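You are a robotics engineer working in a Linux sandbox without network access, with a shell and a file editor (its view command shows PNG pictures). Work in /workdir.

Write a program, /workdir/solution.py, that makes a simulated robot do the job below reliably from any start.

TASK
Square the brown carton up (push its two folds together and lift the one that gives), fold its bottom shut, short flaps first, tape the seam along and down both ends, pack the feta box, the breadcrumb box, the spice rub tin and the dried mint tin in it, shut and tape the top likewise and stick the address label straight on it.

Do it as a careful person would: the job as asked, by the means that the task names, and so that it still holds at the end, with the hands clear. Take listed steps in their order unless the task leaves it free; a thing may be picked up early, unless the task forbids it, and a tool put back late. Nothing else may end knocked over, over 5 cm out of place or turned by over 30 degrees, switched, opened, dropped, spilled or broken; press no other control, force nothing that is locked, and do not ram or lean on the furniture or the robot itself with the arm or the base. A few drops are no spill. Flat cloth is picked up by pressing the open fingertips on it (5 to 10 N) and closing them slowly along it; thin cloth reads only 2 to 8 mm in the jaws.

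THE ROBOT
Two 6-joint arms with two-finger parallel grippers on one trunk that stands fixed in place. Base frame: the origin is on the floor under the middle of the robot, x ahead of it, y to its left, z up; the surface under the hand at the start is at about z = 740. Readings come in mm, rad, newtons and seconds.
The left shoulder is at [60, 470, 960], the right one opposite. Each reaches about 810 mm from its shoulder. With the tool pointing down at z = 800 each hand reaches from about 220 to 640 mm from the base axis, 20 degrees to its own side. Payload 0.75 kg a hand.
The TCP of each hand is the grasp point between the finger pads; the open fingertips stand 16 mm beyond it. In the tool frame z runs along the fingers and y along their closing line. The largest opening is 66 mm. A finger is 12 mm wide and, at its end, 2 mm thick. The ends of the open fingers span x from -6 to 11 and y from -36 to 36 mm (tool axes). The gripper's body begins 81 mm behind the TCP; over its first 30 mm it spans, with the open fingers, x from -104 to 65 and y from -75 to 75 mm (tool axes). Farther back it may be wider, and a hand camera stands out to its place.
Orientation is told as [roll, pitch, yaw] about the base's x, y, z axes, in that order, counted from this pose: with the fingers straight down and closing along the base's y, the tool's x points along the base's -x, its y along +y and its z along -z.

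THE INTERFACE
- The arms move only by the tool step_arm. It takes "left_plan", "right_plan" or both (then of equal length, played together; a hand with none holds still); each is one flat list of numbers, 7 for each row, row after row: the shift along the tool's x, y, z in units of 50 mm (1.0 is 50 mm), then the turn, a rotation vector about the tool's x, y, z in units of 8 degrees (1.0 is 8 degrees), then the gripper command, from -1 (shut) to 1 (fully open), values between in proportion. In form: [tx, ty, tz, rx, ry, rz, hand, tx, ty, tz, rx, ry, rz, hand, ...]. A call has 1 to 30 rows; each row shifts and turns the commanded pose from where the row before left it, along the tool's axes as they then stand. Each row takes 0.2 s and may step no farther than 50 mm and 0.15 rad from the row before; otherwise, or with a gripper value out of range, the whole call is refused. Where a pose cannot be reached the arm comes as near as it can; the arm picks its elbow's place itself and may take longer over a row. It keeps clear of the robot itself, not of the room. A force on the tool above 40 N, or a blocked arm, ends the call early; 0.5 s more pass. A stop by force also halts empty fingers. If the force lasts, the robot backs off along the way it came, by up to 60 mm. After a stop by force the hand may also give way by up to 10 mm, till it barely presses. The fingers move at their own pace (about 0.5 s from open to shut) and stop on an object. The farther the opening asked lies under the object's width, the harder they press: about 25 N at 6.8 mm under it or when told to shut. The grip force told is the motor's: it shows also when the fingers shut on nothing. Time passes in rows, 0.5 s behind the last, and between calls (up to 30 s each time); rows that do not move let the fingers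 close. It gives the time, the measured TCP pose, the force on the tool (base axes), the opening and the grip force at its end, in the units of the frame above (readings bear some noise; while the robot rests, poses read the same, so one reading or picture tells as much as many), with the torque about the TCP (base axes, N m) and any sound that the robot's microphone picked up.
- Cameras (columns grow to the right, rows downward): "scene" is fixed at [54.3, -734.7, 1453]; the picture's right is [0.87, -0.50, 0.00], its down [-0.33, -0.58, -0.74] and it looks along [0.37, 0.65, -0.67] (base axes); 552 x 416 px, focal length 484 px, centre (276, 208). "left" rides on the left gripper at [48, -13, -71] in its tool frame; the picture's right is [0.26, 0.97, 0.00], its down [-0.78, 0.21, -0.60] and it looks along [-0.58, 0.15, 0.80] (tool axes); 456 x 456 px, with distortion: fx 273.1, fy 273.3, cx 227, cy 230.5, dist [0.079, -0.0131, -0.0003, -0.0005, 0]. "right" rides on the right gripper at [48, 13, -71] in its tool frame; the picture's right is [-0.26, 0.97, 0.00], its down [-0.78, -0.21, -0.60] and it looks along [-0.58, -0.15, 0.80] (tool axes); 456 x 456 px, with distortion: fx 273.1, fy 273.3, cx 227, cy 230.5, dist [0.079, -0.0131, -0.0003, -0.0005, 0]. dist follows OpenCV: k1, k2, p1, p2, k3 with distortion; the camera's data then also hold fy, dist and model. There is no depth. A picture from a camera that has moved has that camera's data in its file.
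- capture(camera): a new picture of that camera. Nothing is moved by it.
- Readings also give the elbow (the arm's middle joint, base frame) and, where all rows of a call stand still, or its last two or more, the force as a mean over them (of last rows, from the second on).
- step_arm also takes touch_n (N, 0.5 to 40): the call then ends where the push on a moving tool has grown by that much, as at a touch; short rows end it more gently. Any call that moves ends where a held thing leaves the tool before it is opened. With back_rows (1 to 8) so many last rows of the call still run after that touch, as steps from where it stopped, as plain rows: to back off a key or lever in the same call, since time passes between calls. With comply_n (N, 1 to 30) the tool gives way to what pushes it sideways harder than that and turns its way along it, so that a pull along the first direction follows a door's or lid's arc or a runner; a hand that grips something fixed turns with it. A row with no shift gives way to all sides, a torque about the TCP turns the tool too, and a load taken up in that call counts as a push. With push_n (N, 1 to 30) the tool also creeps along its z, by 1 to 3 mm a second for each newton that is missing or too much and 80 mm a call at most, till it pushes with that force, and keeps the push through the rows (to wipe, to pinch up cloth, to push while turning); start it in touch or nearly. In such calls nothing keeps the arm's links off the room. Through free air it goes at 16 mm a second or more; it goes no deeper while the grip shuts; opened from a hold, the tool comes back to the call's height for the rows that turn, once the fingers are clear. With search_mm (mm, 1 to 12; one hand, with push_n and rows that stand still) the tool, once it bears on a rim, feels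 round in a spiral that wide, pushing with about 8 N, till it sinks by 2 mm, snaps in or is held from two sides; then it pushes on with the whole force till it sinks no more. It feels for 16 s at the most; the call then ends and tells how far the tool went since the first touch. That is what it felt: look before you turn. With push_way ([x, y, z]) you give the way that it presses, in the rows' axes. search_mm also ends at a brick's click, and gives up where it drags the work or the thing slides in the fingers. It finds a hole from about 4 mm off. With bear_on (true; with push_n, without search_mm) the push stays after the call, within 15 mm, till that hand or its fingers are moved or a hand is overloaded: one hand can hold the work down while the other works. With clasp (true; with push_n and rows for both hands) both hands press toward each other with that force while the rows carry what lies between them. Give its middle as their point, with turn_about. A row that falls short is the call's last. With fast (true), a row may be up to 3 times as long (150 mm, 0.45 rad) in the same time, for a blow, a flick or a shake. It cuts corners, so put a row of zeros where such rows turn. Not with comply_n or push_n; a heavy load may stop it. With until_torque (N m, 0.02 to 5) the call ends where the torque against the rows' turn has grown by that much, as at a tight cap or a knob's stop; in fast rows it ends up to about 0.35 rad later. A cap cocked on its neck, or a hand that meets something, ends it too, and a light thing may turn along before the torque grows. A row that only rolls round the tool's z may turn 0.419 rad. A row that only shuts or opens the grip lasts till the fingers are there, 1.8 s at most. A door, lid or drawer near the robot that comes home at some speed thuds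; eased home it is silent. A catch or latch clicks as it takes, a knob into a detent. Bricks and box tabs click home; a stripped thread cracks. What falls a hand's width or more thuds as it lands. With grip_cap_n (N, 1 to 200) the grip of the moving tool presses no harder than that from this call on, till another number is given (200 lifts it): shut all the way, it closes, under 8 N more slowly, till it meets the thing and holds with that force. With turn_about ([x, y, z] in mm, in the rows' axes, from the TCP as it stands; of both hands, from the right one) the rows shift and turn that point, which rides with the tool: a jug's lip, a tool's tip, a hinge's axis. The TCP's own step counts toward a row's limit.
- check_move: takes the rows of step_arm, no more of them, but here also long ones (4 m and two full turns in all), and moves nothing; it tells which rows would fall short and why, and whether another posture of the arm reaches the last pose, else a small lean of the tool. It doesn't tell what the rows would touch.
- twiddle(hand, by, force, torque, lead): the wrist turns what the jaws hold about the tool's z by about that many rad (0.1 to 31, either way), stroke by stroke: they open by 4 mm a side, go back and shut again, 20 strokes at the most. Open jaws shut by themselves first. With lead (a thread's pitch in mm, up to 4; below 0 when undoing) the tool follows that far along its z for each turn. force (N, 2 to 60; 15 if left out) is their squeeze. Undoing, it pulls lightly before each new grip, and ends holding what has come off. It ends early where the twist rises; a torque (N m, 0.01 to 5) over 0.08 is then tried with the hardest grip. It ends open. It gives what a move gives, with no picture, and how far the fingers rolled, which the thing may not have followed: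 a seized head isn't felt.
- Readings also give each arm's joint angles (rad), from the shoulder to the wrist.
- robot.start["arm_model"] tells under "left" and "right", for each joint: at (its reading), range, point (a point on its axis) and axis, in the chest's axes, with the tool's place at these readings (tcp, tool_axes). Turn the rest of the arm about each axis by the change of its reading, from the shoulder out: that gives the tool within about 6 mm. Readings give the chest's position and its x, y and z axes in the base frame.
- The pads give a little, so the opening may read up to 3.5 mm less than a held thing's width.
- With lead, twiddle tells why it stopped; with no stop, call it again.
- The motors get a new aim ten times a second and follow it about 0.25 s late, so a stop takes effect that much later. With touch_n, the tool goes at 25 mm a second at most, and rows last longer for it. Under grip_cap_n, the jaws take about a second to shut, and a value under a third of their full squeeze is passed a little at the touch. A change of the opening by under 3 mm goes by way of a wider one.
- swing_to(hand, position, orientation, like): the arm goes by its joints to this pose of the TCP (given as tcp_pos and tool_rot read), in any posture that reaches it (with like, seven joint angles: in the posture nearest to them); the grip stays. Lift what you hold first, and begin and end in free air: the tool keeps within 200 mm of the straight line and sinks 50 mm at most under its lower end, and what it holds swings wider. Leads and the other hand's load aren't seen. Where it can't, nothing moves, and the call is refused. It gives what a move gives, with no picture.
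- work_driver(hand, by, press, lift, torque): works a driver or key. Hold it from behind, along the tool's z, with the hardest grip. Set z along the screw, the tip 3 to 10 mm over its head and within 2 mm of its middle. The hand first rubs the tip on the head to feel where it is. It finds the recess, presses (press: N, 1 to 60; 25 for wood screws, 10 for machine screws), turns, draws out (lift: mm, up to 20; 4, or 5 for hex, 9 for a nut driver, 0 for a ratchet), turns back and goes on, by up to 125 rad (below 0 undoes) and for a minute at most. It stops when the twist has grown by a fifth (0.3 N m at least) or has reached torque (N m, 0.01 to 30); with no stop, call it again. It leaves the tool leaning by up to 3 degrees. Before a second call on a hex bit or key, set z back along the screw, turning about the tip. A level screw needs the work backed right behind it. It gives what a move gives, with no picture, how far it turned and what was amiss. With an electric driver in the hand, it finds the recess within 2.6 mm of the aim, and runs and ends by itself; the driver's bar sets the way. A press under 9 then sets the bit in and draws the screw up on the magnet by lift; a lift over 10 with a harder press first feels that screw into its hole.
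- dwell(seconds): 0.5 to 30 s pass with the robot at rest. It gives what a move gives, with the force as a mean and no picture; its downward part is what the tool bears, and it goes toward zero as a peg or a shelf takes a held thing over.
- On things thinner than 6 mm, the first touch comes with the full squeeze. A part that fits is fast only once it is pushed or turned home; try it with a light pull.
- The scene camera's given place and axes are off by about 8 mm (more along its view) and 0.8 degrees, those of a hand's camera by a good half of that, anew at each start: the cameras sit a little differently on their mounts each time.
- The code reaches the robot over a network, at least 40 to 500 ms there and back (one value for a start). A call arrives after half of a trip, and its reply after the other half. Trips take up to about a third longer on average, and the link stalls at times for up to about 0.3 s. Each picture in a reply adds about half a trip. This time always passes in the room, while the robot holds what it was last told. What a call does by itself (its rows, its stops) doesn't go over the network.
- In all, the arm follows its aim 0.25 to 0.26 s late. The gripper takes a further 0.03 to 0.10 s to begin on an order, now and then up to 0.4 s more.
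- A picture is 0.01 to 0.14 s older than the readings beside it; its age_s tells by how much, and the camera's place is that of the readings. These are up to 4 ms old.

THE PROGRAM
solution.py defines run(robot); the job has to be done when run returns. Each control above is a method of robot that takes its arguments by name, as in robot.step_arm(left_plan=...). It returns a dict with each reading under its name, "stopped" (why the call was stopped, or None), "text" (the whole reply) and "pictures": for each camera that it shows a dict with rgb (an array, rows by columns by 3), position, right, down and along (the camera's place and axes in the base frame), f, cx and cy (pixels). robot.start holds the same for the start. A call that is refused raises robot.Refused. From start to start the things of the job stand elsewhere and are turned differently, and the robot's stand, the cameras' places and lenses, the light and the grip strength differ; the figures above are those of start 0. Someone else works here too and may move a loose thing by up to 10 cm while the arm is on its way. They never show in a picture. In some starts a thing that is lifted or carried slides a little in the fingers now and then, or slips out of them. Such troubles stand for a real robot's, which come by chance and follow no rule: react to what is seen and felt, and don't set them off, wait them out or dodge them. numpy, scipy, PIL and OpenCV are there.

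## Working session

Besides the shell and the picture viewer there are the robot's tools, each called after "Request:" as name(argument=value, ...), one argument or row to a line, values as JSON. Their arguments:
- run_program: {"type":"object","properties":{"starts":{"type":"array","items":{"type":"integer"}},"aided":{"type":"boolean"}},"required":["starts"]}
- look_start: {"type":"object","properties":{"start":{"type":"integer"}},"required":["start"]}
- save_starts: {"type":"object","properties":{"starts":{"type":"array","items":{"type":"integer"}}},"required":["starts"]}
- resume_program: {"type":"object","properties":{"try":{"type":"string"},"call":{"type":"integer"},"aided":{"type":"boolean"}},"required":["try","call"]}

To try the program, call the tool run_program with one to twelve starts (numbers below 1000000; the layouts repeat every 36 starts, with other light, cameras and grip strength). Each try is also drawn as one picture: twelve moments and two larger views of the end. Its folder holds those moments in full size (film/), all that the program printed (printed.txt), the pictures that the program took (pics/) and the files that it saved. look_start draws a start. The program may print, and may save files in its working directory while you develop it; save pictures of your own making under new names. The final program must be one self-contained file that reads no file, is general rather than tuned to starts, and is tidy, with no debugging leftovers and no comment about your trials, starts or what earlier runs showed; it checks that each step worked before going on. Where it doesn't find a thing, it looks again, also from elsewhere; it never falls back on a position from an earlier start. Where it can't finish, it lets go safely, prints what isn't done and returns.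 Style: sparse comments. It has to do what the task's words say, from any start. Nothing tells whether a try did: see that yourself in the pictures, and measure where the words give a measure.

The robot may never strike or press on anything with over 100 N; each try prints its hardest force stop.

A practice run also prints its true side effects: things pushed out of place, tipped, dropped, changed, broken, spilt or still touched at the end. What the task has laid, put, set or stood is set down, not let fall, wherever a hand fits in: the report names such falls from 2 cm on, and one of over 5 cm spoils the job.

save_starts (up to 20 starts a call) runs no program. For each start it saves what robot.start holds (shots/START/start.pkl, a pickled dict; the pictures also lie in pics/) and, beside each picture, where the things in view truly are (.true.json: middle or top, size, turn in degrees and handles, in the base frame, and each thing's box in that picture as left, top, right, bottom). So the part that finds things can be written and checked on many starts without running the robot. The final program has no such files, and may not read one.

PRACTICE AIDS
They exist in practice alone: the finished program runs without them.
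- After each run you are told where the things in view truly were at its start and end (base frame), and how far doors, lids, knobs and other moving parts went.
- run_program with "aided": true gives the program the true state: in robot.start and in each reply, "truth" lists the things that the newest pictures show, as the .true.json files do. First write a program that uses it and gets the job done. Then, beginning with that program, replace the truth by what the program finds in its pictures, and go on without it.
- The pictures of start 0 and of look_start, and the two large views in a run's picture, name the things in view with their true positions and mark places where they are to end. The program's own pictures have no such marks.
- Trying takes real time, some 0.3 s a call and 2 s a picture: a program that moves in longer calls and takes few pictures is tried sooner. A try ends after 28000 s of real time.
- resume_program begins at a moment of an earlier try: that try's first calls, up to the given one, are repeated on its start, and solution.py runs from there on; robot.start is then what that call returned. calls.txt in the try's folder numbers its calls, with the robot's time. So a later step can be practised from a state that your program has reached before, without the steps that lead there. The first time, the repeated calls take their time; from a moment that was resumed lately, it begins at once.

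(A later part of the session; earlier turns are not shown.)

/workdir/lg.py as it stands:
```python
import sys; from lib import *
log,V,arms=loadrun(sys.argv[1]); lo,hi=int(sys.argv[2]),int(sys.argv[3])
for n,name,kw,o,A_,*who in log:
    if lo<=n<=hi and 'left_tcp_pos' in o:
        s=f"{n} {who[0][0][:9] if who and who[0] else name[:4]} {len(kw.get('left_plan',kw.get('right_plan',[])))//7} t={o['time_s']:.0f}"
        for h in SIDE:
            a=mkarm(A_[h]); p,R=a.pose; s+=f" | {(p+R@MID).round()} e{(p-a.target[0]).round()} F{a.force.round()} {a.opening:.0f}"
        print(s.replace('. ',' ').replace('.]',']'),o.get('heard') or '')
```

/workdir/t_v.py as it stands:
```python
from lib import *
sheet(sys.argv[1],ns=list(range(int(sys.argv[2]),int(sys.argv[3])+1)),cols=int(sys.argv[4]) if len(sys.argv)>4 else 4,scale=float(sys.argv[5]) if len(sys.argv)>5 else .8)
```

```bash
cd /workdir; cat src/things.py
```

```text
class Thing:
    """Something on the table. Its pose is x, y and the heading of its length; e and n are its level axes."""
    sure, period, height, half = 0.5, 360, 30.0, 50.0

    def __init__(self, name, pose):
        self.name, self.moved = name, 0.0
        self.place(pose)

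    def place(self, pose):
        self.pose = A(pose, float)
        self.centre, self.turn = A([pose[0], pose[1], TABLE]), float(pose[2])
        self.e, self.n, self.axes = heading(self.turn), heading(self.turn + 90), rot(EZ, self.turn)

    def at(self, x, y, z):
        return self.centre + self.axes @ A([x, y, z])

    def solids(self, *spans):
        return [box.moved(self.at(0, 0, 0), self.axes) for box in spans]

    def sight(self, views, reach):
        """Takes the pose from the views if they show the thing within reach."""
        pose, score = self.find(views, reach)
        if score > self.sure:
            turn = wrap(pose[2] - self.turn, self.period)
            self.moved = math.dist(pose[:2], self.pose[:2]) + abs(math.radians(turn)) * self.half
            self.place([pose[0], pose[1], self.turn + turn])
        return score > self.sure


SQUARE = 91


class Sleeve(Thing):
    """The carton before it stands up. x runs from the left fold to the right one, from its middle when flat."""
    sure, half = 0.17, 150.0

    def __init__(self, pose, angle=0.0):
        super().__init__('carton', pose)
        self.angle = angle

    @property
    def height(self):
        return 10 + 160 * math.sin(math.radians(self.angle))

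    def boxes(self):
        shift = 160 * math.cos(math.radians(self.angle))
        return self.solids(span((min(-198, shift - 198), max(40, shift + 38)), (-131, 131), (0, self.height)))

    def find(self, views, reach):
        if reach > 200:
            return fit_edges(views, sleeve_lines(self.angle), self.pose, (150, reach, 180))
        return fit_edges(views, sleeve_lines(self.angle), self.pose, (reach, reach, 8 + reach / 9))

    def gauge(self, views):
        """Finds how far the walls stand up, and where; returns how well that fits."""
        fits = {a: Sleeve(self.pose, a).find(views, 240 if len(views) > 3 and not a else 150) for a in (0, 18, 40, 64, SQUARE)}
        rough = max(fits, key=lambda a: fits[a][1])
        angles = [a for a in range(rough - 12, rough + 13, 6) if a in (0, SQUARE) or 12 <= a <= 70]
        fits = {a: Sleeve(fits[rough][0], a).find(views, 36) for a in angles}
        angle = max(fits, key=lambda a: fits[a][1])
        if fits[angle][1] > self.sure:
            self.angle = angle
            self.place(fits[angle][0])
        return fits[angle][1]


RIM = {'bottom': 177.5, 'top': 100.5}
LID = 8.0
SPREAD = -52.0


class Carton(Thing):
    """x runs along the seam to the right, y across it, z up from the creases of the upper short flaps."""
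    sure, period, half = 0.19, 180, 120.0

    def __init__(self, pose, side, short=0.0, long=0.0):
        super().__init__('carton', pose)
        self.side, self.height, self.home, self.short, self.long = side, RIM[side], self.pose, [short] * 2, [long] * 2

    def at(self, x, y, z):
        return super().at(x, y, z + self.height)

    def block(self, above):
        return self.solids(span((-119, 119), (-84, 84), (-self.height, above)))

    def walls(self):
        walls = self.solids(*[span((-118, 118), (80 * k, 84 * k), (-self.height, 4)) for k in (-1, 1)],
                            *[span((115 * k, 119 * k), (-80, 80), (-self.height, 0)) for k in (-1, 1)])
        flap = span((-2, 2), (-80, 80), (0, 81))
        return walls + [flap.moved(self.at(117 * k, 0, 0), self.axes @ rot(EY, -k * a)) for k, a in zip((-1, 1), self.short)]

    def long_flaps(self):
        flap = span((-117, 117), (-2, 2), (0, 81))
        return [flap.moved(self.at(0, 82 * k, 4), self.axes @ rot(EX, k * a)) for k, a in zip((-1, 1), self.long)]

    def boxes(self):
        return self.walls() + self.long_flaps()

    def find(self, views, reach):
        return fit_edges(views, carton_lines(TABLE + self.height, self.short, self.long), self.pose, (reach, reach, 8 + reach / 9))

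    def flap_angle(self, views, long, sign):
        """90 if the flap doesn't stand out."""
        shut = (self.long if long else self.short)[sign > 0] > 75
        angles = np.arange((30 if shut else -90) if long else -30, 61, 3)
        *scores, flat = [edge_score(views, flap_lines(TABLE + self.height, long, sign, a), self.pose[None], 3)[0] for a in (*angles, 87)]
        least = max(0.26 if shut else 0.1 if long else 0.22, 0 if long else flat + 0.06)
        return float(angles[np.argmax(scores)]) if max(scores) > least else 90.0

    def gauge(self, views):
        """Finds how the flaps stand, and the carton; returns how well that fits."""
        pose, score = self.find(views, 120)
        for short, long in ((0, 0), (0, SPREAD), (90, 0), (90, SPREAD), (90, 52), (90, 90)) if score < 0.24 else ():
            pose, score = max((pose, score), Carton(self.pose, self.side, short, long).find(views, 120), key=lambda fit: fit[1])
        if score > self.sure:
            self.place(pose)
            self.short, self.long = ([self.flap_angle(views, long, sign) for sign in (-1, 1)] for long in (False, True))
        return score


class Item(Thing):
    """One of the goods; floor is the level that it stands on."""

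    def __init__(self, name, colour, size):
        super().__init__(name, (400, 130, 0))
        self.colour, self.flat, self.size, self.floor = colour, size, A(size, float), BOARD
        self.round, self.grip = size[0] == size[1], (0, 0)
        self.period, self.half = 180, 0.0 if self.round else size[0] / 2

    @property
    def foot(self):
        return self.centre + EZ * (self.floor - TABLE)

    def boxes(self):
        return [Box(self.foot + EZ * self.size[2] / 2, self.axes, self.size)]

    def find(self, views, reach):
        a, b, height = self.size
        shape = [prism((-a / 2, a / 2), (-b / 2, b / 2), (self.floor, self.floor + height), self.round)]
        turns = [self.turn] if self.round else [self.turn, self.turn + 60, self.turn - 60]
        guesses = [(x, y, turn) for x, y in patches(views, self.colour, self.floor + 0.7 * height, self.pose, reach) for turn in turns]

        def fit(views):
            return fit_colour(views, self.colour, shape, [self.pose] + guesses, 0 if self.round else 12)

        pose, score = fit(views)
        if score > self.sure + 0.1 or len(views) < 3:
            return pose, score
        return fit(sorted(views, key=lambda view: -fit([view])[1])[:2])  # the carton may hide it in the others

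    def gauge(self, views):
        """Finds the item, which may have come to rest on another one or on its end; returns how well that fits."""
        fits = []
        for size, rise in [(self.flat, 0), (self.flat, 20), (self.flat, 39)] + [(self.flat[::-1], -4)] * (not self.round):
            self.size, self.floor = A(size, float), BOARD + rise
            pose, score = self.find(views, 200)
            fits.append((score - 0.05 * bool(fits), self.size, self.floor, pose))
        score, self.size, self.floor, pose = max(fits, key=lambda fit: fit[0])
        if score > self.sure:
            self.place(pose)
        return score

    def shows_in(self, view):
        """Whether some of its top shows where it should."""
        points = [self.foot + self.axes @ (self.size * (x, y, 1)) for x in np.linspace(-0.4, 0.4, 9) for y in np.linspace(-0.3, 0.3, 5)]
        return (view.sample(1.0 * tint(view, self.colour), points) > 0).mean() > 0.12

    def headings(self):
        return [self.turn + k for k in (range(0, 360, 30) if self.round else (0, 180))]

    def hold(self, foot, toward, grip, height=0.0, force=0.0):
        """The hand's stop for the item at foot; grip is its lean and how far ahead of the middle it holds."""
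        return Stop(foot + EZ * (self.flat[2] - 2 + height) + heading(toward) * grip[1], lean(grip[0], heading(toward)), None, -EZ * force)

    def way(self, foot, toward, grip, height=90):
        return [self.hold(foot, toward, grip, z)._replace(grip=1.0) for z in (height, 0)]


BOARD = 748.0
GOODS = [('feta box', 'blue', (85, 52, 36)), ('breadcrumb box', 'yellow', (90, 50, 40)),
         ('spice rub tin', 'red', (54, 54, 38)), ('dried mint tin', 'green', (50, 50, 42))]
ROLLER = A([141.0, -47.5, 0.0])
GUN_HOLD = A([-42.0, -16.5, -7.0])
GUN_GRIP = tool_axes([math.sin(math.radians(40)), 0, -math.cos(math.radians(40))], y=-EY)
GUN_PLAY = 0.002
GUN_SHAPE = [span((-18, 89), (-43, 63), (-29, 29)), span((-153, -18), (-28, -5), (-17, 17)), span((89, 153), (-60, -5), (-29, 29))]
GUN_RED = [prism((-153, -24), (-26.7, -6.3), (751, 787)), prism((-2, 73), (-27.5, 47.5), (795, 796), True)]


class Gun(Thing):
    """x runs from the handle to the roller, z through the roll; hold and grip are the hand's pose on it."""
    sure, half = 0.62, 100.0

    def __init__(self, pose=(450, -540, 0)):
        super().__init__('tape gun', pose)
        self.hold, self.grip, self.home = GUN_HOLD, GUN_GRIP, None

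    def at(self, x, y, z):
        return super().at(x, y, z + 29)

    def boxes(self):
        return self.solids(*GUN_SHAPE)

    def find(self, views, reach):
        hubs = patches(views, 'red', 797, self.pose, reach + 40)
        guesses = [(*(hub - rot(EZ, turn)[:2, :2] @ (35.5, 10)), turn) for hub in hubs for turn in range(-180, 180, 20)]
        return fit_colour(views, 'red', GUN_RED, [self.pose] + guesses, 6)

    def over(self, height, force=0.0):
        return Stop(self.at(*self.hold) + EZ * height, self.axes @ self.grip, None, -EZ * force)

    def skewed(self, angle):
        """The gun turned about the place where it is held."""
        gun = Gun((*(self.at(*self.hold) - rot(EZ, self.turn + angle) @ self.hold)[:2], self.turn + angle))
        gun.hold, gun.grip = self.hold, self.grip
        return gun

    def correct(self, shift, droop):
        """Takes in that the roller lies so far along z, and that the nose has sunk by the angle."""
        back = rot(EY, -droop)
        self.hold, self.grip = ROLLER + back @ (self.hold - ROLLER - EZ * shift), back @ self.grip

    def load(self, arm):
        points = np.vstack([box.edges(25) for box in GUN_SHAPE])
        arm.take(self, 0.45, *[(p - self.hold) @ self.grip for p in (10 * EX, points, ROLLER)])

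    def on(self, box, x, z, tilt, along=0.0, up=0.0):
        """The roller at x, z over the lid, the handle tilted ahead, pushing along the run and up."""
        ahead, g = -box.e, math.radians(tilt)
        down, side = -EZ * math.cos(g) - ahead * math.sin(g), np.cross(EZ, ahead)
        axes, push = np.column_stack([down, np.cross(side, down), side]), ahead * along + EZ * up
        twist = GUN_PLAY * np.cross(ROLLER - self.hold, push @ axes)[2]
        return Stop(box.at(x, 0, LID + z) + axes @ (self.hold - ROLLER), axes @ rot(EZ, twist) @ self.grip, None, push)

    def run(self, box, *points):
        return [self.on(box, *point) for point in points]


class Label(Thing):
    """It lies on its feeder, with the end that points to the robot standing out."""
    period = 180

    def __init__(self, pose=(590, 80, 0), height=75.0):
        super().__init__('address label', pose)
        self.height = height

    def boxes(self):
        return self.solids(span((-33, 85), (-60, 60), (0, 75)))

    def find(self, views, reach):
        level = TABLE + self.height
        guesses = [(x, y, self.turn + k) for x, y in patches(views, 'white', level, self.pose, reach) for k in (0, 60, -60)]
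        return fit_colour(views, 'white', [prism((-57, 57), (-38, 38), (level,))], guesses)


def leaflet_boxes(views):
    """The leaflet that leans behind the work, if it shows."""
    strip = [[A([(x, k * (210 + more), TABLE + 1.39 * max(x, 0)) for x in (-more, 70) for k in (-1, 1)]) for more in (0, 16)]]
    pose, score = fit_colour(views, 'white', strip, [(x, y, 0) for x in (630, 680, 730) for y in (-150, -270, -390)], 6)
    sheet = span((0, 10), (-215, 215), (0, 330))
    return [sheet.moved(A([*pose[:2], TABLE]), rot(EZ, pose[2]) @ rot(EY, 36))] if score > 0.3 else []


def table_edge(views):
    """The x at which the wood begins."""
    xs, ys = np.arange(180, 350, 2.0), np.arange(-480, 240, 8.0)
    points = np.dstack([*np.meshgrid(xs, ys), np.full((len(ys), len(xs)), TABLE)])
    rise = seen = 0
    for view in views:
        hue, sat, val = cv2.split(cv2.cvtColor(view.rgb, cv2.COLOR_RGB2HSV))
        wood = view.sample(1.0 + ((hue > 8) & (hue < 24) & (sat > 85) & (val > 90)), points)
        shown = np.minimum(wood[:, 6:], wood[:, :-6]) > 0.5
        rise, seen = rise + ((wood[:, 6:] - wood[:, :-6]) * shown).sum(0), seen + shown.sum(0)
    score = np.convolve(rise / (seen + 40), np.ones(5) / 5, 'same')
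    return xs[3 + score.argmax()] if score.max() > 0.15 else xs[-1]


def lookouts(rig, thing):
    """Takes the free hands to one place after another from which they see the thing."""
    near, far = sorted(rig.arms.values(), key=lambda arm: math.dist(shoulder(arm.hand), thing.centre))
    looks = [(near, 0, 0, 0), (far, 0, 0, 0), (near, 50, 0, 0), (near, -50, 0, 0),
             (near, 0, 0, 150), (near, 0, 0, -150), (near, 0, 120, 0), (far, 25, -100, 0)]
    for arm, swing, x, y in looks:
        target = thing.centre + A([x, y, thing.height])
        toward = bearing(target - shoulder(arm.hand)) + swing
        options = [(k, toward + h, 0) for k in (12, 20, 4, 27, 34, 41, 48, -4) for h in (0, 20, -20)]
        if arm.load is None:
            with contextlib.suppress(Failed):
                point_camera(rig, arm, target, min(440, 260 + 1.4 * thing.half), options)
                yield arm


def locate(rig, thing, views=(), reach=120.0):
    """Finds the thing in the views, or else in more of them from elsewhere."""
    views, more = list(views), lookouts(rig, thing)
    while not (views and thing.sight(views, reach)):
        arm = next(more, None)
        if arm is None:
            raise Failed(f'the {thing.name} is not in sight')
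        views.append(rig.look(arm))
        reach += 25 * (len(views) > 2)
    rig.world[thing.name] = thing.boxes()


def inspect(rig, *states):
    """Looks at a thing from two sides at least; returns the one of these states that it is in, and the views."""
    name, views, more = states[0].name, [], lookouts(rig, states[0])
    rig.world[name] = states[0].boxes()
    for arms in itertools.chain([set(itertools.islice(more, 2))], ([arm] for arm in more)):
        views += [rig.look(arm) for arm in rig.arms.values() if arm in arms]
        scores = [state.gauge(views) for state in states]
        best = states[np.argmax(scores)]
        if len(views) > 1 and max(scores) > best.sure and best.sight(views, 12):
            rig.world[name] = best.boxes()
            return best, views
    raise Failed(f'the {name} is not in sight')


def confirm(rig, thing, arm, slack):
    """A last look before the hand closes in; where that has misled before, the look from afar counts."""
    pose = thing.pose
    if thing.sight([rig.look(arm)], 130) and thing.moved < slack:
        rig.world[thing.name] = thing.boxes()
    elif any(math.dist(pose[:2], place) < 15 for place in rig.misleading):
        thing.place(pose)
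    else:
        rig.world[thing.name] = thing.boxes()
        back_off(rig)
        locate(rig, thing)
        if math.dist(pose[:2], thing.pose[:2]) < 10 and abs(wrap(pose[2] - thing.turn, thing.period)) < 10:
            rig.misleading.append(pose[:2])
        raise Failed(f'the {thing.name} does not show where it was')


def survey(rig):
    """Finds the carton, the goods, the tape gun and the label."""
    views = calibrate(rig)
    sleeve, goods, gun, label = Sleeve((440, -250, -90)), [Item(*data) for data in GOODS], Gun(), Label()
    for target, toward in (((640, -300), 15), ((440, -300), 25), ((440, -560), -10)):
        options = [(k, toward + h, 0) for k in (0, 10, 20) for h in (0, 20, -20)]
        point_camera(rig, rig.right, A([*target, TABLE]), 370, options, 0.335)
        views.append(rig.look(rig.right))
    rig.edge, rig.world['leaflet'] = table_edge(views), leaflet_boxes(views)
    for thing, reach in [(item, 280) for item in goods] + [(label, 220), (gun, 260), (sleeve, 240)]:
        locate(rig, thing, views, reach)
    middle = np.mean([item.centre for item in goods], 0)
    rig.world['board'] = [span((-112, 112), (-112, 112), (0, 8)).moved(middle, goods[0].axes)]
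    return sleeve, goods, gun, label
```

```bash
cd /workdir; python3 lg.py 081_start287 208 270 | cut -c1-220; python3 t_v.py 081_start287 208 270; cat runs/081_start287/printed.txt | head
```

```text
209 run_route 30 t=452 | [ 358  390 1080] e[-4  1  1] F[ 1 -1  0] 66 | [ 313 -284 1200] e[ 0 -1 -3] F[ 1  0 -4] 66 
210 run_route 3 t=454 | [ 358  390 1080] e[-4  1  1] F[ 2 -1  0] 66 | [ 286 -285 1223] e[-0 -0 -3] F[ 1  0 -4] 66 
211 run_route 13 t=457 | [ 283  -18 1156] e[ 1 -2 -0] F[-4  9 -7] 66 | [ 286 -285 1224] e[-0 -1 -2] F[ 2  1 -0] 66 
214 run_route 6 t=459 | [ 220  -40 1019] e[-0  1  1] F[  1 -10   2] 66 | [ 286 -285 1224] e[-0 -1 -2] F[2 2 1] 66 
216 run_route 14 t=463 | [ 220  -39 1019] e[0 1 1] F[ 0 -8  1] 66 | [ 525 -423 1015] e[ 2 -0 -3] F[-14   2  -4] 66 
219 run_route 8 t=466 | [ 205 -111  941] e[ 2  0 -1] F[ 0 -2  4] 0 | [ 525 -424 1015] e[ 2 -0 -3] F[-11   2  -2] 66 
220 run_route 0 t=467 | [ 238 -125  916] e[ 0  0 -1] F[ 1 -1  3] 0 | [ 526 -424 1015] e[ 3 -0 -2] F[-10   2  -2] 66 
221 run_route 4 t=468 | [ 290 -111  897] e[-1 -1 -0] F[ 0 -2  4] 0 | [ 526 -424 1015] e[ 3 -0 -2] F[-9  1 -2] 66 
222 run_route 25 t=474 | [ 292 -108  893] e[ 1  1 -4] F[-0 -1  2] 0 | [ 497 -326  897] e[ 0  1 -1] F[-14  -0   2] 62 
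223 clasp_and 3 t=475 | [ 299 -122  847] e[-1 -1 -0] F[-3  6  4] 0 | [ 487 -314  847] e[ 1  2 -1] F[ 2 -0  3] 62 
224 clasp_and 6 t=477 | [ 309 -133  848] e[-2 -1  1] F[-15  22   4] 0 | [ 477 -304  847] e[ 1  1 -1] F[ 25 -10  -4] 62 
225 clasp_and 30 t=484 | [ 349 -106  936] e[ 1 -0 -8] F[ 2  7 -7] 0 | [ 440 -327  944] e[ 1 -1 -1] F[ -1 -15   4] 62 
226 clasp_and 25 t=489 | [ 325 -120  826] e[ 4  2 -2] F[-11  24   4] 0 | [ 467 -313  825] e[-1 -3 -2] F[ -1 -15   3] 62 
227 clasp_and 5 t=491 | [ 324 -119  814] e[ 3  2 -2] F[-5 12  4] 0 | [ 469 -312  815] e[ 1 -2 -0] F[-2 -6  6] 62 
228 clasp_and 4 t=492 | [ 312 -112  819] e[ 0 -2  1] F[ 3 -7 -5] 0 | [ 478 -319  816] e[ 1  2 -1] F[-10   2   3] 62 
229 clasp_and 2 t=493 | [299 -94 848] e[0 0 0] F[ 3 -6 -6] 0 | [ 491 -337  847] e[ 1  0 -1] F[ 0 -0 -4] 62 
230 run_route 20 t=498 | [298 -93 847] e[-1  1 -1] F[ 2 -5 -5] 0 | [ 287 -281 1146] e[ 1  0 -3] F[6 4 5] 66 
231 run_route 5 t=499 | [ 326 -104  965] e[2 1 3] F[-0  1 -5] 66 | [ 287 -281 1146] e[ 1  0 -3] F[4 4 5] 66 
232 run_route 0 t=501 | [ 346 -100 1057] e[0 1 1] F[-1  0 -5] 66 | [ 286 -281 1146] e[ 1  0 -3] F[6 3 4] 66 
233 run_route 13 t=504 | [ 293  -39 1105] e[-1 -0 -1] F[-5 12 -8] 66 | [ 286 -281 1145] e[ 0 -0 -4] F[4 3 4] 66 
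236 run_route 13 t=508 | [ 303 -116 1008] e[-2  0  0] F[  4 -10   0] 0 | [ 286 -281 1146] e[ 0  0 -3] F[3 2 3] 66 
237 run_route 0 t=510 | [ 300 -106  991] e[-3 -1  0] F[ 4 -9 -1] 0 | [ 286 -281 1146] e[ 0  0 -3] F[3 2 3] 66 
238 run_route 4 t=511 | [ 300 -101  895] e[-2 -1 -3] F[ 0 -3  2] 0 | [ 286 -281 1146] e[-0  0 -3] F[2 2 2] 66 
239 run_route 20 t=516 | [ 301 -100  893] e[-2 -1 -4] F[-1 -1  3] 0 | [ 491 -329  896] e[-0  2 -2] F[-2  0  2] 62 
240 clasp_and 3 t=517 | [ 313 -111  846] e[ 1  0 -1] F[-2  6  4] 0 | [ 483 -319  847] e[ 1  0 -0] F[ 2 -0  3] 62 
241 clasp_and 6 t=519 | [ 324 -122  848] e[2 0 1] F[-13  20   3] 0 | [ 472 -307  848] e[-1  1  0] F[ 21 -13  -4] 62 
242 clasp_and 30 t=526 | [ 352 -105  941] e[ 2 -0 -4] F[-0  9 -6] 0 | [ 440 -326  942] e[-0 -2 -2] F[ -2 -14   3] 62 
243 clasp_and 25 t=531 | [ 322 -122  827] e[ 1 -1 -0] F[-12  21   4] 0 | [ 466 -312  825] e[-2 -1 -2] F[  0 -13   2] 62 
244 clasp_and 5 t=533 | [ 323 -121  815] e[ 2  0 -1] F[-6 12  4] 0 | [ 469 -309  817] e[1 1 2] F[-1 -6  8] 62 
245 clasp_and 4 t=534 | [ 312 -113  819] e[-0 -3  2] F[ 4 -8 -5] 0 | [ 478 -322  817] e[ 1 -0 -0] F[-11  -0   4] 62 
246 clasp_and 2 t=535 | [300 -96 847] e[ 1 -3 -1] F[ 3 -7 -5] 0 | [ 490 -338  845] e[ 0 -1 -2] F[-0  0 -4] 62 
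247 run_route 20 t=540 | [299 -95 848] e[ 0 -1  0] F[ 3 -4 -6] 0 | [ 286 -281 1146] e[ 0 -0 -3] F[6 4 6] 66 
248 run_route 5 t=541 | [ 323 -105  963] e[-1  0  1] F[-0  0 -5] 66 | [ 286 -282 1146] e[ 0 -0 -3] F[5 3 4] 66 
249 run_route 0 t=543 | [ 346 -100 1056] e[0 1 0] F[-1 -1 -4] 66 | [ 286 -282 1146] e[ 0 -0 -3] F[5 3 4] 66 
250 run_route 13 t=546 | [ 291  -40 1104] e[-3 -0 -2] F[-4 11 -8] 66 | [ 286 -282 1146] e[ 0 -0 -3] F[4 2 3] 66 
253 run_route 14 t=552 | [ 290 -122 1009] e[-2 -0  0] F[  5 -10  -1] 0 | [ 286 -282 1146] e[-0 -1 -3] F[2 2 1] 66 
254 run_route 0 t=553 | [ 297 -108  992] e[-1 -1  0] F[ 5 -8 -2] 0 | [ 286 -282 1146] e[-0 -1 -3] F[3 2 0] 66 
255 run_route 4 t=554 | [ 299 -100  896] e[-1  0 -2] F[ 1 -2  3] 0 | [ 286 -282 1146] e[-0 -1 -3] F[3 2 2] 66 
256 run_route 20 t=559 | [298 -99 895] e[-1  1 -3] F[ 0 -1  3] 0 | [ 494 -328  898] e[ 0 -0  1] F[2 0 1] 62 
257 clasp_and 3 t=560 | [ 309 -111  848] e[-0  1  0] F[-4  7  4] 0 | [ 485 -316  846] e[ 0  0 -1] F[ 1 -1  2] 62 
258 clasp_and 6 t=562 | [ 319 -123  848] e[-0 -0  1] F[-13  19   2] 0 | [ 475 -304  847] e[ 0  1 -0] F[ 22 -11  -4] 62 
259 clasp_and 30 t=569 | [ 349 -104  937] e[-0  0 -7] F[ 2  6 -8] 0 | [ 441 -324  945] e[ 0 -0  0] F[ -2 -14   4] 62 
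260 clasp_and 25 t=574 | [ 324 -119  825] e[ 3  2 -2] F[-12  23   4] 0 | [ 467 -313  825] e[-1 -3 -2] F[ -2 -15   4] 62 
261 clasp_and 5 t=576 | [ 323 -120  813] e[ 2  2 -2] F[-6 13  4] 0 | [ 469 -312  816] e[ 1 -2  1] F[-2 -6  6] 62 
262 clasp_and 4 t=577 | [ 314 -111  819] e[ 1 -1  1] F[ 4 -8 -6] 0 | [ 478 -321  816] e[ 1 -0 -2] F[-11   1   2] 62 
263 clasp_and 2 t=578 | [299 -94 847] e[-0 -0 -1] F[ 3 -6 -6] 0 | [ 491 -338  845] e[ 1 -1 -2] F[-0 -0 -5] 62 
264 run_route 20 t=583 | [299 -94 848] e[-0  0  0] F[ 3 -6 -5] 0 | [ 286 -282 1146] e[ 0 -1 -3] F[6 4 5] 66 
265 run_route 5 t=584 | [ 322 -104  962] e[-2  1  0] F[-1 -0 -4] 66 | [ 285 -282 1146] e[-1 -1 -3] F[4 2 5] 66 
266 run_route 0 t=586 | [ 345 -100 1056] e[ 0  1 -0] F[-1 -0 -5] 66 | [ 285 -282 1146] e[-1 -1 -3] F[4 3 4] 66 
267 run_route 13 t=589 | [ 294  -39 1106] e[ 0 -0 -0] F[-5 12 -7] 66 | [ 285 -282 1146] e[-1 -1 -3] F[4 3 2] 66 
269 FAILED the carton is not turned over ['turn', 'turn_over']
```

View /workdir/v/a.png

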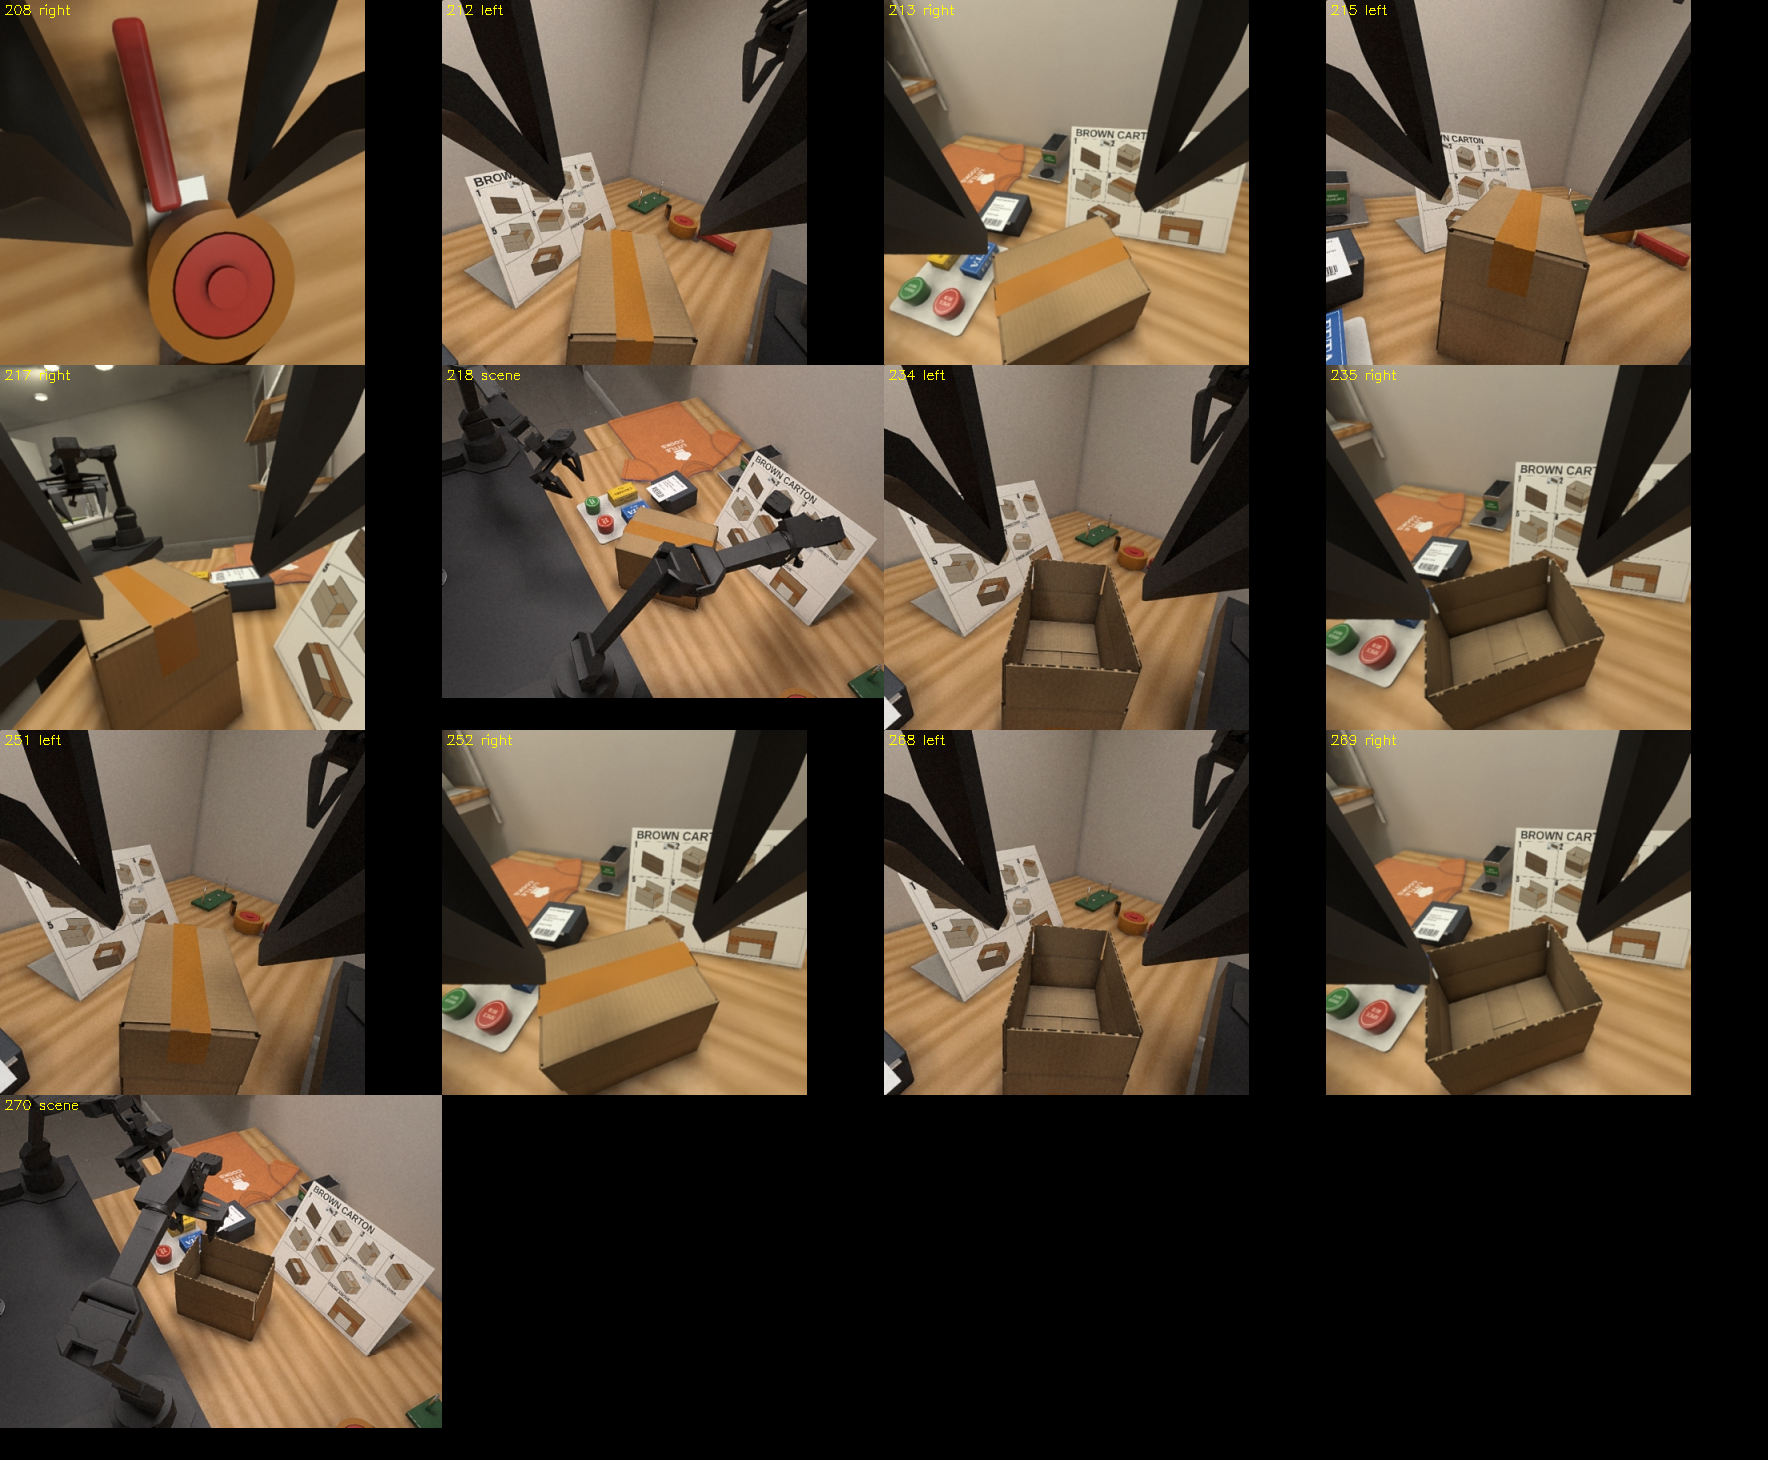

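```bash
cd /workdir; cat src/tape.py; cat src/main.py
```

```text
ASIDE = (430, -730, -5)
# How far the roller goes down the near end and the far one; the top's strip stops short of the bottom's.
TAPE_ENDS = {'bottom': (-50, -46), 'top': (-46, -37)}


def hold_seam(rig, box):
    left = rig.left
    ways = {(k, h): [at(box.at(-58, 0, z), lean(k, heading(box.turn + h)), 1.0, tip=UNDER) for z in (85, LID)]
            for k in (54, 60) for h in (0, 8, -8, 16, -16, -25)}
    pick, q = rig.choose(left, ways)
    rig.travel(left, q, 1.0)
    rig.settle(left, tolerance=2.0)
    down = ways[pick][1]
    rig.go(left, down._replace(push=-EZ * 10), down._replace(push=-EZ * 22), speed=9)
    if left.miss[2] > 10:
        raise Failed('the flaps do not go flat')
    rig.world['carton'] = box.block(LID)


def reach_gun(rig, gun, height, grip=None):
    """Takes the right hand over the gun's place; returns by how much it has to be skewed to spare the wrist."""
    ways = {skew: [gun.skewed(skew).over(z) for z in (height, 0)] for skew in (0, 7, -7, 14, -14, 21, -21)}
    skew, q = rig.choose(rig.right, ways, (gun.name, 'table', 'carton'), enough=6)
    rig.travel(rig.right, q, grip, speed=24 if rig.right.load else 36)
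    return skew


def take_gun(rig, gun):
    right = rig.right
    gun.hold, gun.grip = GUN_HOLD, GUN_GRIP
    skew = reach_gun(rig, gun, 100, grip_for(48))
    confirm(rig, gun, right, 30)
    rig.go(right, gun.skewed(skew).over(55))
    rig.settle(right)
    confirm(rig, gun, right, 14)
    gun.home = gun.pose if gun.home is None else gun.home
    rig.go(right, gun.skewed(skew).over(0), speed=10)
    rig.settle(right)
    rig.fingers(right, 0)
    if not 17 < right.opening < 27:
        rig.fingers(right, 48)
        raise Failed('the tape gun is not in the hand')
    gun.place(gun.skewed(skew).pose)
    gun.load(right)
    del rig.world[gun.name]
    rig.go(right, gun.over(35), speed=10)


def lay_gun_down(rig, gun, pose):
    right = rig.right
    gun.place(pose)
    gun.place(gun.skewed(reach_gun(rig, gun, 35)).pose)
    rig.settle(right, tolerance=2.5)
    with contextlib.suppress(Stopped):
        rig.go(right, gun.over(0, 3), speed=6)
    right.unload()
    rig.world[gun.name] = gun.boxes()
    rig.play({right: right.wait(2)})
    rig.fingers(right, 44)
    rig.go(right, gun.over(45), speed=12)
    rig.go(right, gun.over(100))


def bring_gun(rig, gun, pose):
    """Sees to it that the gun lies at the pose, whether it is in the hand or elsewhere."""
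    for _ in range(5):
        with recovering(rig):
            if not rig.right.load:
                take_gun(rig, gun)
            lay_gun_down(rig, gun, pose)
        if not rig.right.load:
            locate(rig, gun, [rig.look(rig.right)], 300)
            if math.dist(gun.pose[:2], pose[:2]) < 30 and abs(wrap(gun.turn - pose[2])) < 25:
                return
    raise Failed('the tape gun does not lie where it should')


def tape_colour(view):
    hue, sat, val = cv2.split(cv2.cvtColor(view.rgb, cv2.COLOR_RGB2HSV).astype(np.float32))
    return np.clip((sat - 130) / 50, 0, 1) * (hue > 6) * (hue < 24) * (val > 25)


def gun_error(view, gun, pose):
    """How far the roller lies off along its axle, and the droop, from the tape's edges; None if unseen."""
    p, R = pose
    rows = A([(141, -59), (135, -58), (126, -56), (55, -39), (45, -42), (35, -43), (20, -41)], float)
    z = np.arange(-90.0, 91)
    points = np.dstack([np.repeat(rows[:, None], len(z), 1), np.tile(z, (len(rows), 1))])
    seen = view.sample(tape_colour(view), p + (points - gun.hold) @ gun.grip @ R.T)
    band = np.r_[[-1 / 20] * 10, [0] * 2, [1 / 45] * 45, [0] * 2, [-1 / 20] * 10]
    fits = [np.convolve(row, band, 'same') for row in seen]
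    shift, droop = np.meshgrid(np.arange(-55, 30, 0.5), np.arange(-8, 20, 0.25))
    score = np.mean([np.interp(shift + (141 - x) * np.sin(np.radians(droop)), z, fit) for x, fit in zip(rows[:, 0], fits)], 0)
    score -= 0.0004 * np.abs(shift + 175 * np.sin(np.radians(droop)))
    if score.max() < 0.55:
        return None
    best = score > score.max() - 0.03
    return shift[best].mean(), droop[best].mean()


def pin_aside(rig, box):
    left = rig.left
    rig.world['lane'] = [span((-330, 120), (-32, 32), (-100, 260)).moved(box.at(0, 0, 0), box.axes)]
    ways = {(k, h): [at(box.at(-62, 58, z), lean(k, heading(box.turn + h)), SHUT, tip=UNDER) for z in (LID + 25, LID)]
            for h in (-46, -38, -54, -30) for k in (56, 62)}
    pick, q = rig.choose(left, ways)
    del rig.world['lane']
    p, R = left.target
    rig.go(left, Stop(p + EZ * 10, R), Stop(p + EZ * 30, R), speed=10)
    rig.play({left: left.swing([q], 25, SHUT)})
    rig.settle(left, tolerance=2.0)
    rig.go(left, ways[pick][1]._replace(push=-EZ * 20), speed=8)


def aim_gun(rig, box, gun):
    right = rig.right
    way = [gun.on(box, 155, 45, 5), gun.on(box, 131, -50, 5), gun.on(box, 0, 12, 22), gun.on(box, -118, 12, 34), gun.on(box, -131, -48, 66)]
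    rig.travel(right, rig.choose(right, {0: way}, ('carton', 'table', 'arm', 'leaflet'))[1], speed=24)
    for x, z in ((155, 45), (155, 45), (130, 70), (100, 50)):
        rig.go(right, gun.on(box, x, z, 5), speed=12)
        rig.settle(right, tolerance=2.5)
        error = gun_error(rig.look(rig.left), gun, right.pose)
        if error:
            gun.correct(*error)
            gun.load(right)
            if abs(error[0]) < 8:
                return
    raise Failed('the roller of the tape gun is not in sight')


def start_tape(rig, box, gun):
    right, low = rig.right, TAPE_ENDS[box.side][0]
    rig.go(right, *gun.run(box, (155, 30, 5), (152, low, 5)), speed=14)
    for press in (8, 11, 13):
        rig.settle(right, tolerance=2.5)
        rig.heard.clear()
        rig.go(right, gun.on(box, 130.5, low, 5, press), speed=5, rest=2)
        rig.go(right, gun.on(box, 130.5, -10, 5, press, 4), speed=6)
        if 'rip' in rig.heard:
            return
        rig.go(right, *gun.run(box, (150, -10, 5), (150, low, 5)), speed=10)
    raise Failed('the tape does not take')


def cross_edge(rig, box, gun, width):
    """A long hop tears the tape; where the roller catches on the edge, the gun turns in the fingers and pries them open."""
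    for rise in (17, 25):
        hop = (128, rise - 13, 5, 6, 3), (124, rise, 5, 3, 1), (115, rise - 2, 6, 2, -3), (109, 12, 7, 2, -10), (101, 12, 8, 4, -11)
        rig.go(rig.right, *gun.run(box, *hop), speed=4)
        if rig.right.opening < width + 0.7:
            return
    raise Failed('the roller does not get over the edge')


def draw_tape(rig, box, gun, width):
    """Over the near edge, along the seam and down the far end; tells whether the strip is in one piece."""
    right, low = rig.right, TAPE_ENDS[box.side][1]

    def roll(*points, speed=9):
        rig.go(right, *gun.run(box, *points), speed=speed)
        if 'snap' in rig.heard or right.opening > width + 3:
            raise Failed('the tape does not run along the seam')

    rig.heard.clear()
    cross_edge(rig, box, gun, width)
    roll((35, 12, 12, 4, -11))
    pin_aside(rig, box)
    roll((-50, 12, 15, 4, -11), (-100, 12, 18, 3, -9))
    level = right.miss[2]
    for x in range(-113, -145, -5):
        roll((x, 12, 19, 3, -9), speed=5)
        if right.miss[2] < level - 6:
            break
    if right.miss[2] > level - 3.5:
        raise Failed('the roller does not find the far edge')
    rig.go(right, *gun.run(box, (-131, 3, 30, -1, -7), (-130.5, -2, 50, -5, -5), (-130.5, -4, 72, -7, -4),
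                           (-130.5, -18, 70, -10, -4), (-130.5, -28, 68, -12, -3)), speed=7, turn=4)
    whole = 'snap' not in rig.heard
    rig.go(right, gun.on(box, -130.5, low, 66, -12, -3), speed=7, rest=1)
    rig.go(right, *gun.run(box, (-131, low + 2, 60, -6), (-165, low, 52), (-170, 60, 52)), speed=10, turn=4, rest=2)
    for z in (90, 130):
        if rig.heard[-1:] != ['snap']:
            rig.go(right, gun.on(box, -170, z, 45), speed=10, rest=4)
    if 'snap' not in rig.heard:
        raise Failed('the tape is not cut')
    return whole


def tear_off(rig, box, gun):
    """Lifts the gun from wherever it got stuck, which cuts the tape."""
    p, R = rig.right.target
    x, _, z = (p + R @ rig.right.tip - box.at(0, 0, LID)) @ box.axes
    if abs(x) < 200 and z < 40:
        x, tilt = x + 25 * np.sign(x) * (z < 5 or x > 90), 20 if x > -110 or z > 5 else 55
        rig.go(rig.right, *gun.run(box, (x, z, tilt), (x, 45, tilt), (x, 135, np.interp(x, [-100, 30], [45, 25]))), speed=10, turn=4, rest=3)


def view_ends(rig, box):
    for arm, side in ((rig.left, -1), (rig.right, 1)):
        options = [(k, box.turn + 90 + 90 * side + h, 0) for k in (40, 48, 32, 56) for h in (0, -20, 20, -40, 40)]
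        with recovering(rig):
            point_camera(rig, arm, box.at(side * 119, 0, -20), 270, options)
        yield rig.look(arm)


def shows_tape(views, box):
    """Whether the middle is yellower than the card beside it, all along the seam and down both ends."""
    def share(path, views):
        points = A([[box.at(x, y, z) for y in (-10, 10, -42, 42)] for x, z in path])
        colours = A([view.sample(cv2.blur(view.rgb, (3, 3)).astype(float), points) + 5 for view in views])
        warmth = np.log(colours[..., 0] / colours[..., 2])
        return ((warmth[..., :2].min(-1) - warmth[..., 2:].max(-1)).max(0) > 0.22).mean()

    ends = [share([(side * 118.5, z) for z in range(-4, -36, -5)], [view]) for side, view in zip((-1, 1), views)]
    return min(share([(x, LID) for x in range(-105, 106, 10)], views), *ends) > 0.85


def lay_strip(rig, box, gun):
    hold_seam(rig, box)
    take_gun(rig, gun)
    aim_gun(rig, box, gun)
    width = rig.right.opening
    try:
        start_tape(rig, box, gun)
        return draw_tape(rig, box, gun, width)
    except Failed:
        if rig.right.opening > 12:
            tear_off(rig, box, gun)
        raise


def tape_seam(rig, box, gun):
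    for _ in range(6):
        whole = False
        centre_up(rig, box)
        with recovering(rig):
            whole = lay_strip(rig, box, gun)
            withdraw(rig, rig.left, EZ * 60 - box.e * 30)
            rig.travel(rig.left, PARKED, 1.0)
        if rig.right.load:
            bring_gun(rig, gun, gun.home if whole and box.side == 'top' else ASIDE)
        else:
            locate(rig, gun, reach=300)
        box.long = [90.0] * 2
        views = inspect(rig, box)[1]
        if whole and shows_tape([*view_ends(rig, box), *views], box):
            return
    raise Failed(f'the {box.side} seam is not taped')
class Job:
    def __init__(self, rig):
        self.rig, self.sleeve, self.box, self.goods, self.gun, self.label = rig, None, None, [], None, None

    def look_round(self):
        self.sleeve, self.goods, self.gun, self.label = survey(self.rig)

    def square(self):
        bring_gun(self.rig, self.gun, ASIDE)
        square_up(self.rig, self.sleeve)

    def stand(self):
        self.box = stand_up(self.rig, self.sleeve)

    def fold(self):
        fold_flaps(self.rig, self.box)

    def tape(self):
        tape_seam(self.rig, self.box, self.gun)

    def turn(self):
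        self.box = turn_over(self.rig, self.box)
        open_wide(self.rig, self.box)

    def fill(self):
        pack_all(self.rig, self.box, self.goods)

    def address(self):
        stick_label(self.rig, self.box, self.label)

    def steps(self):
        return [('finding the things', self.look_round), ('squaring the carton up', self.square), ('standing it bottom up', self.stand),
                ('folding the bottom', self.fold), ('taping the bottom', self.tape), ('turning the carton over', self.turn),
                ('packing the goods', self.fill), ('folding the top', self.fold), ('taping the top', self.tape),
                ('sticking the label on', self.address)]

    def clear_hands(self):
        rig = self.rig
        for arm in rig.arms.values():
            thing = arm.load and arm.load.thing
            with contextlib.suppress(Failed):
                if isinstance(thing, Gun):
                    lay_gun_down(rig, thing, thing.home)
                elif isinstance(thing, Item):
                    set_down(rig, arm, thing, thing.foot, thing.turn, thing.grip)
        back_off(rig)
        for arm in rig.arms.values():
            with contextlib.suppress(Failed):
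                rig.travel(arm, PARKED)


def run(robot):
    job = Job(Rig(robot))
    steps = job.steps()
    try:
        while steps:
            steps[0][1]()
            steps.pop(0)
    except Exception as reason:
        print(f'Stopped because {reason}. Not done: {", ".join(name for name, _ in steps)}.')
    job.clear_hands()
```

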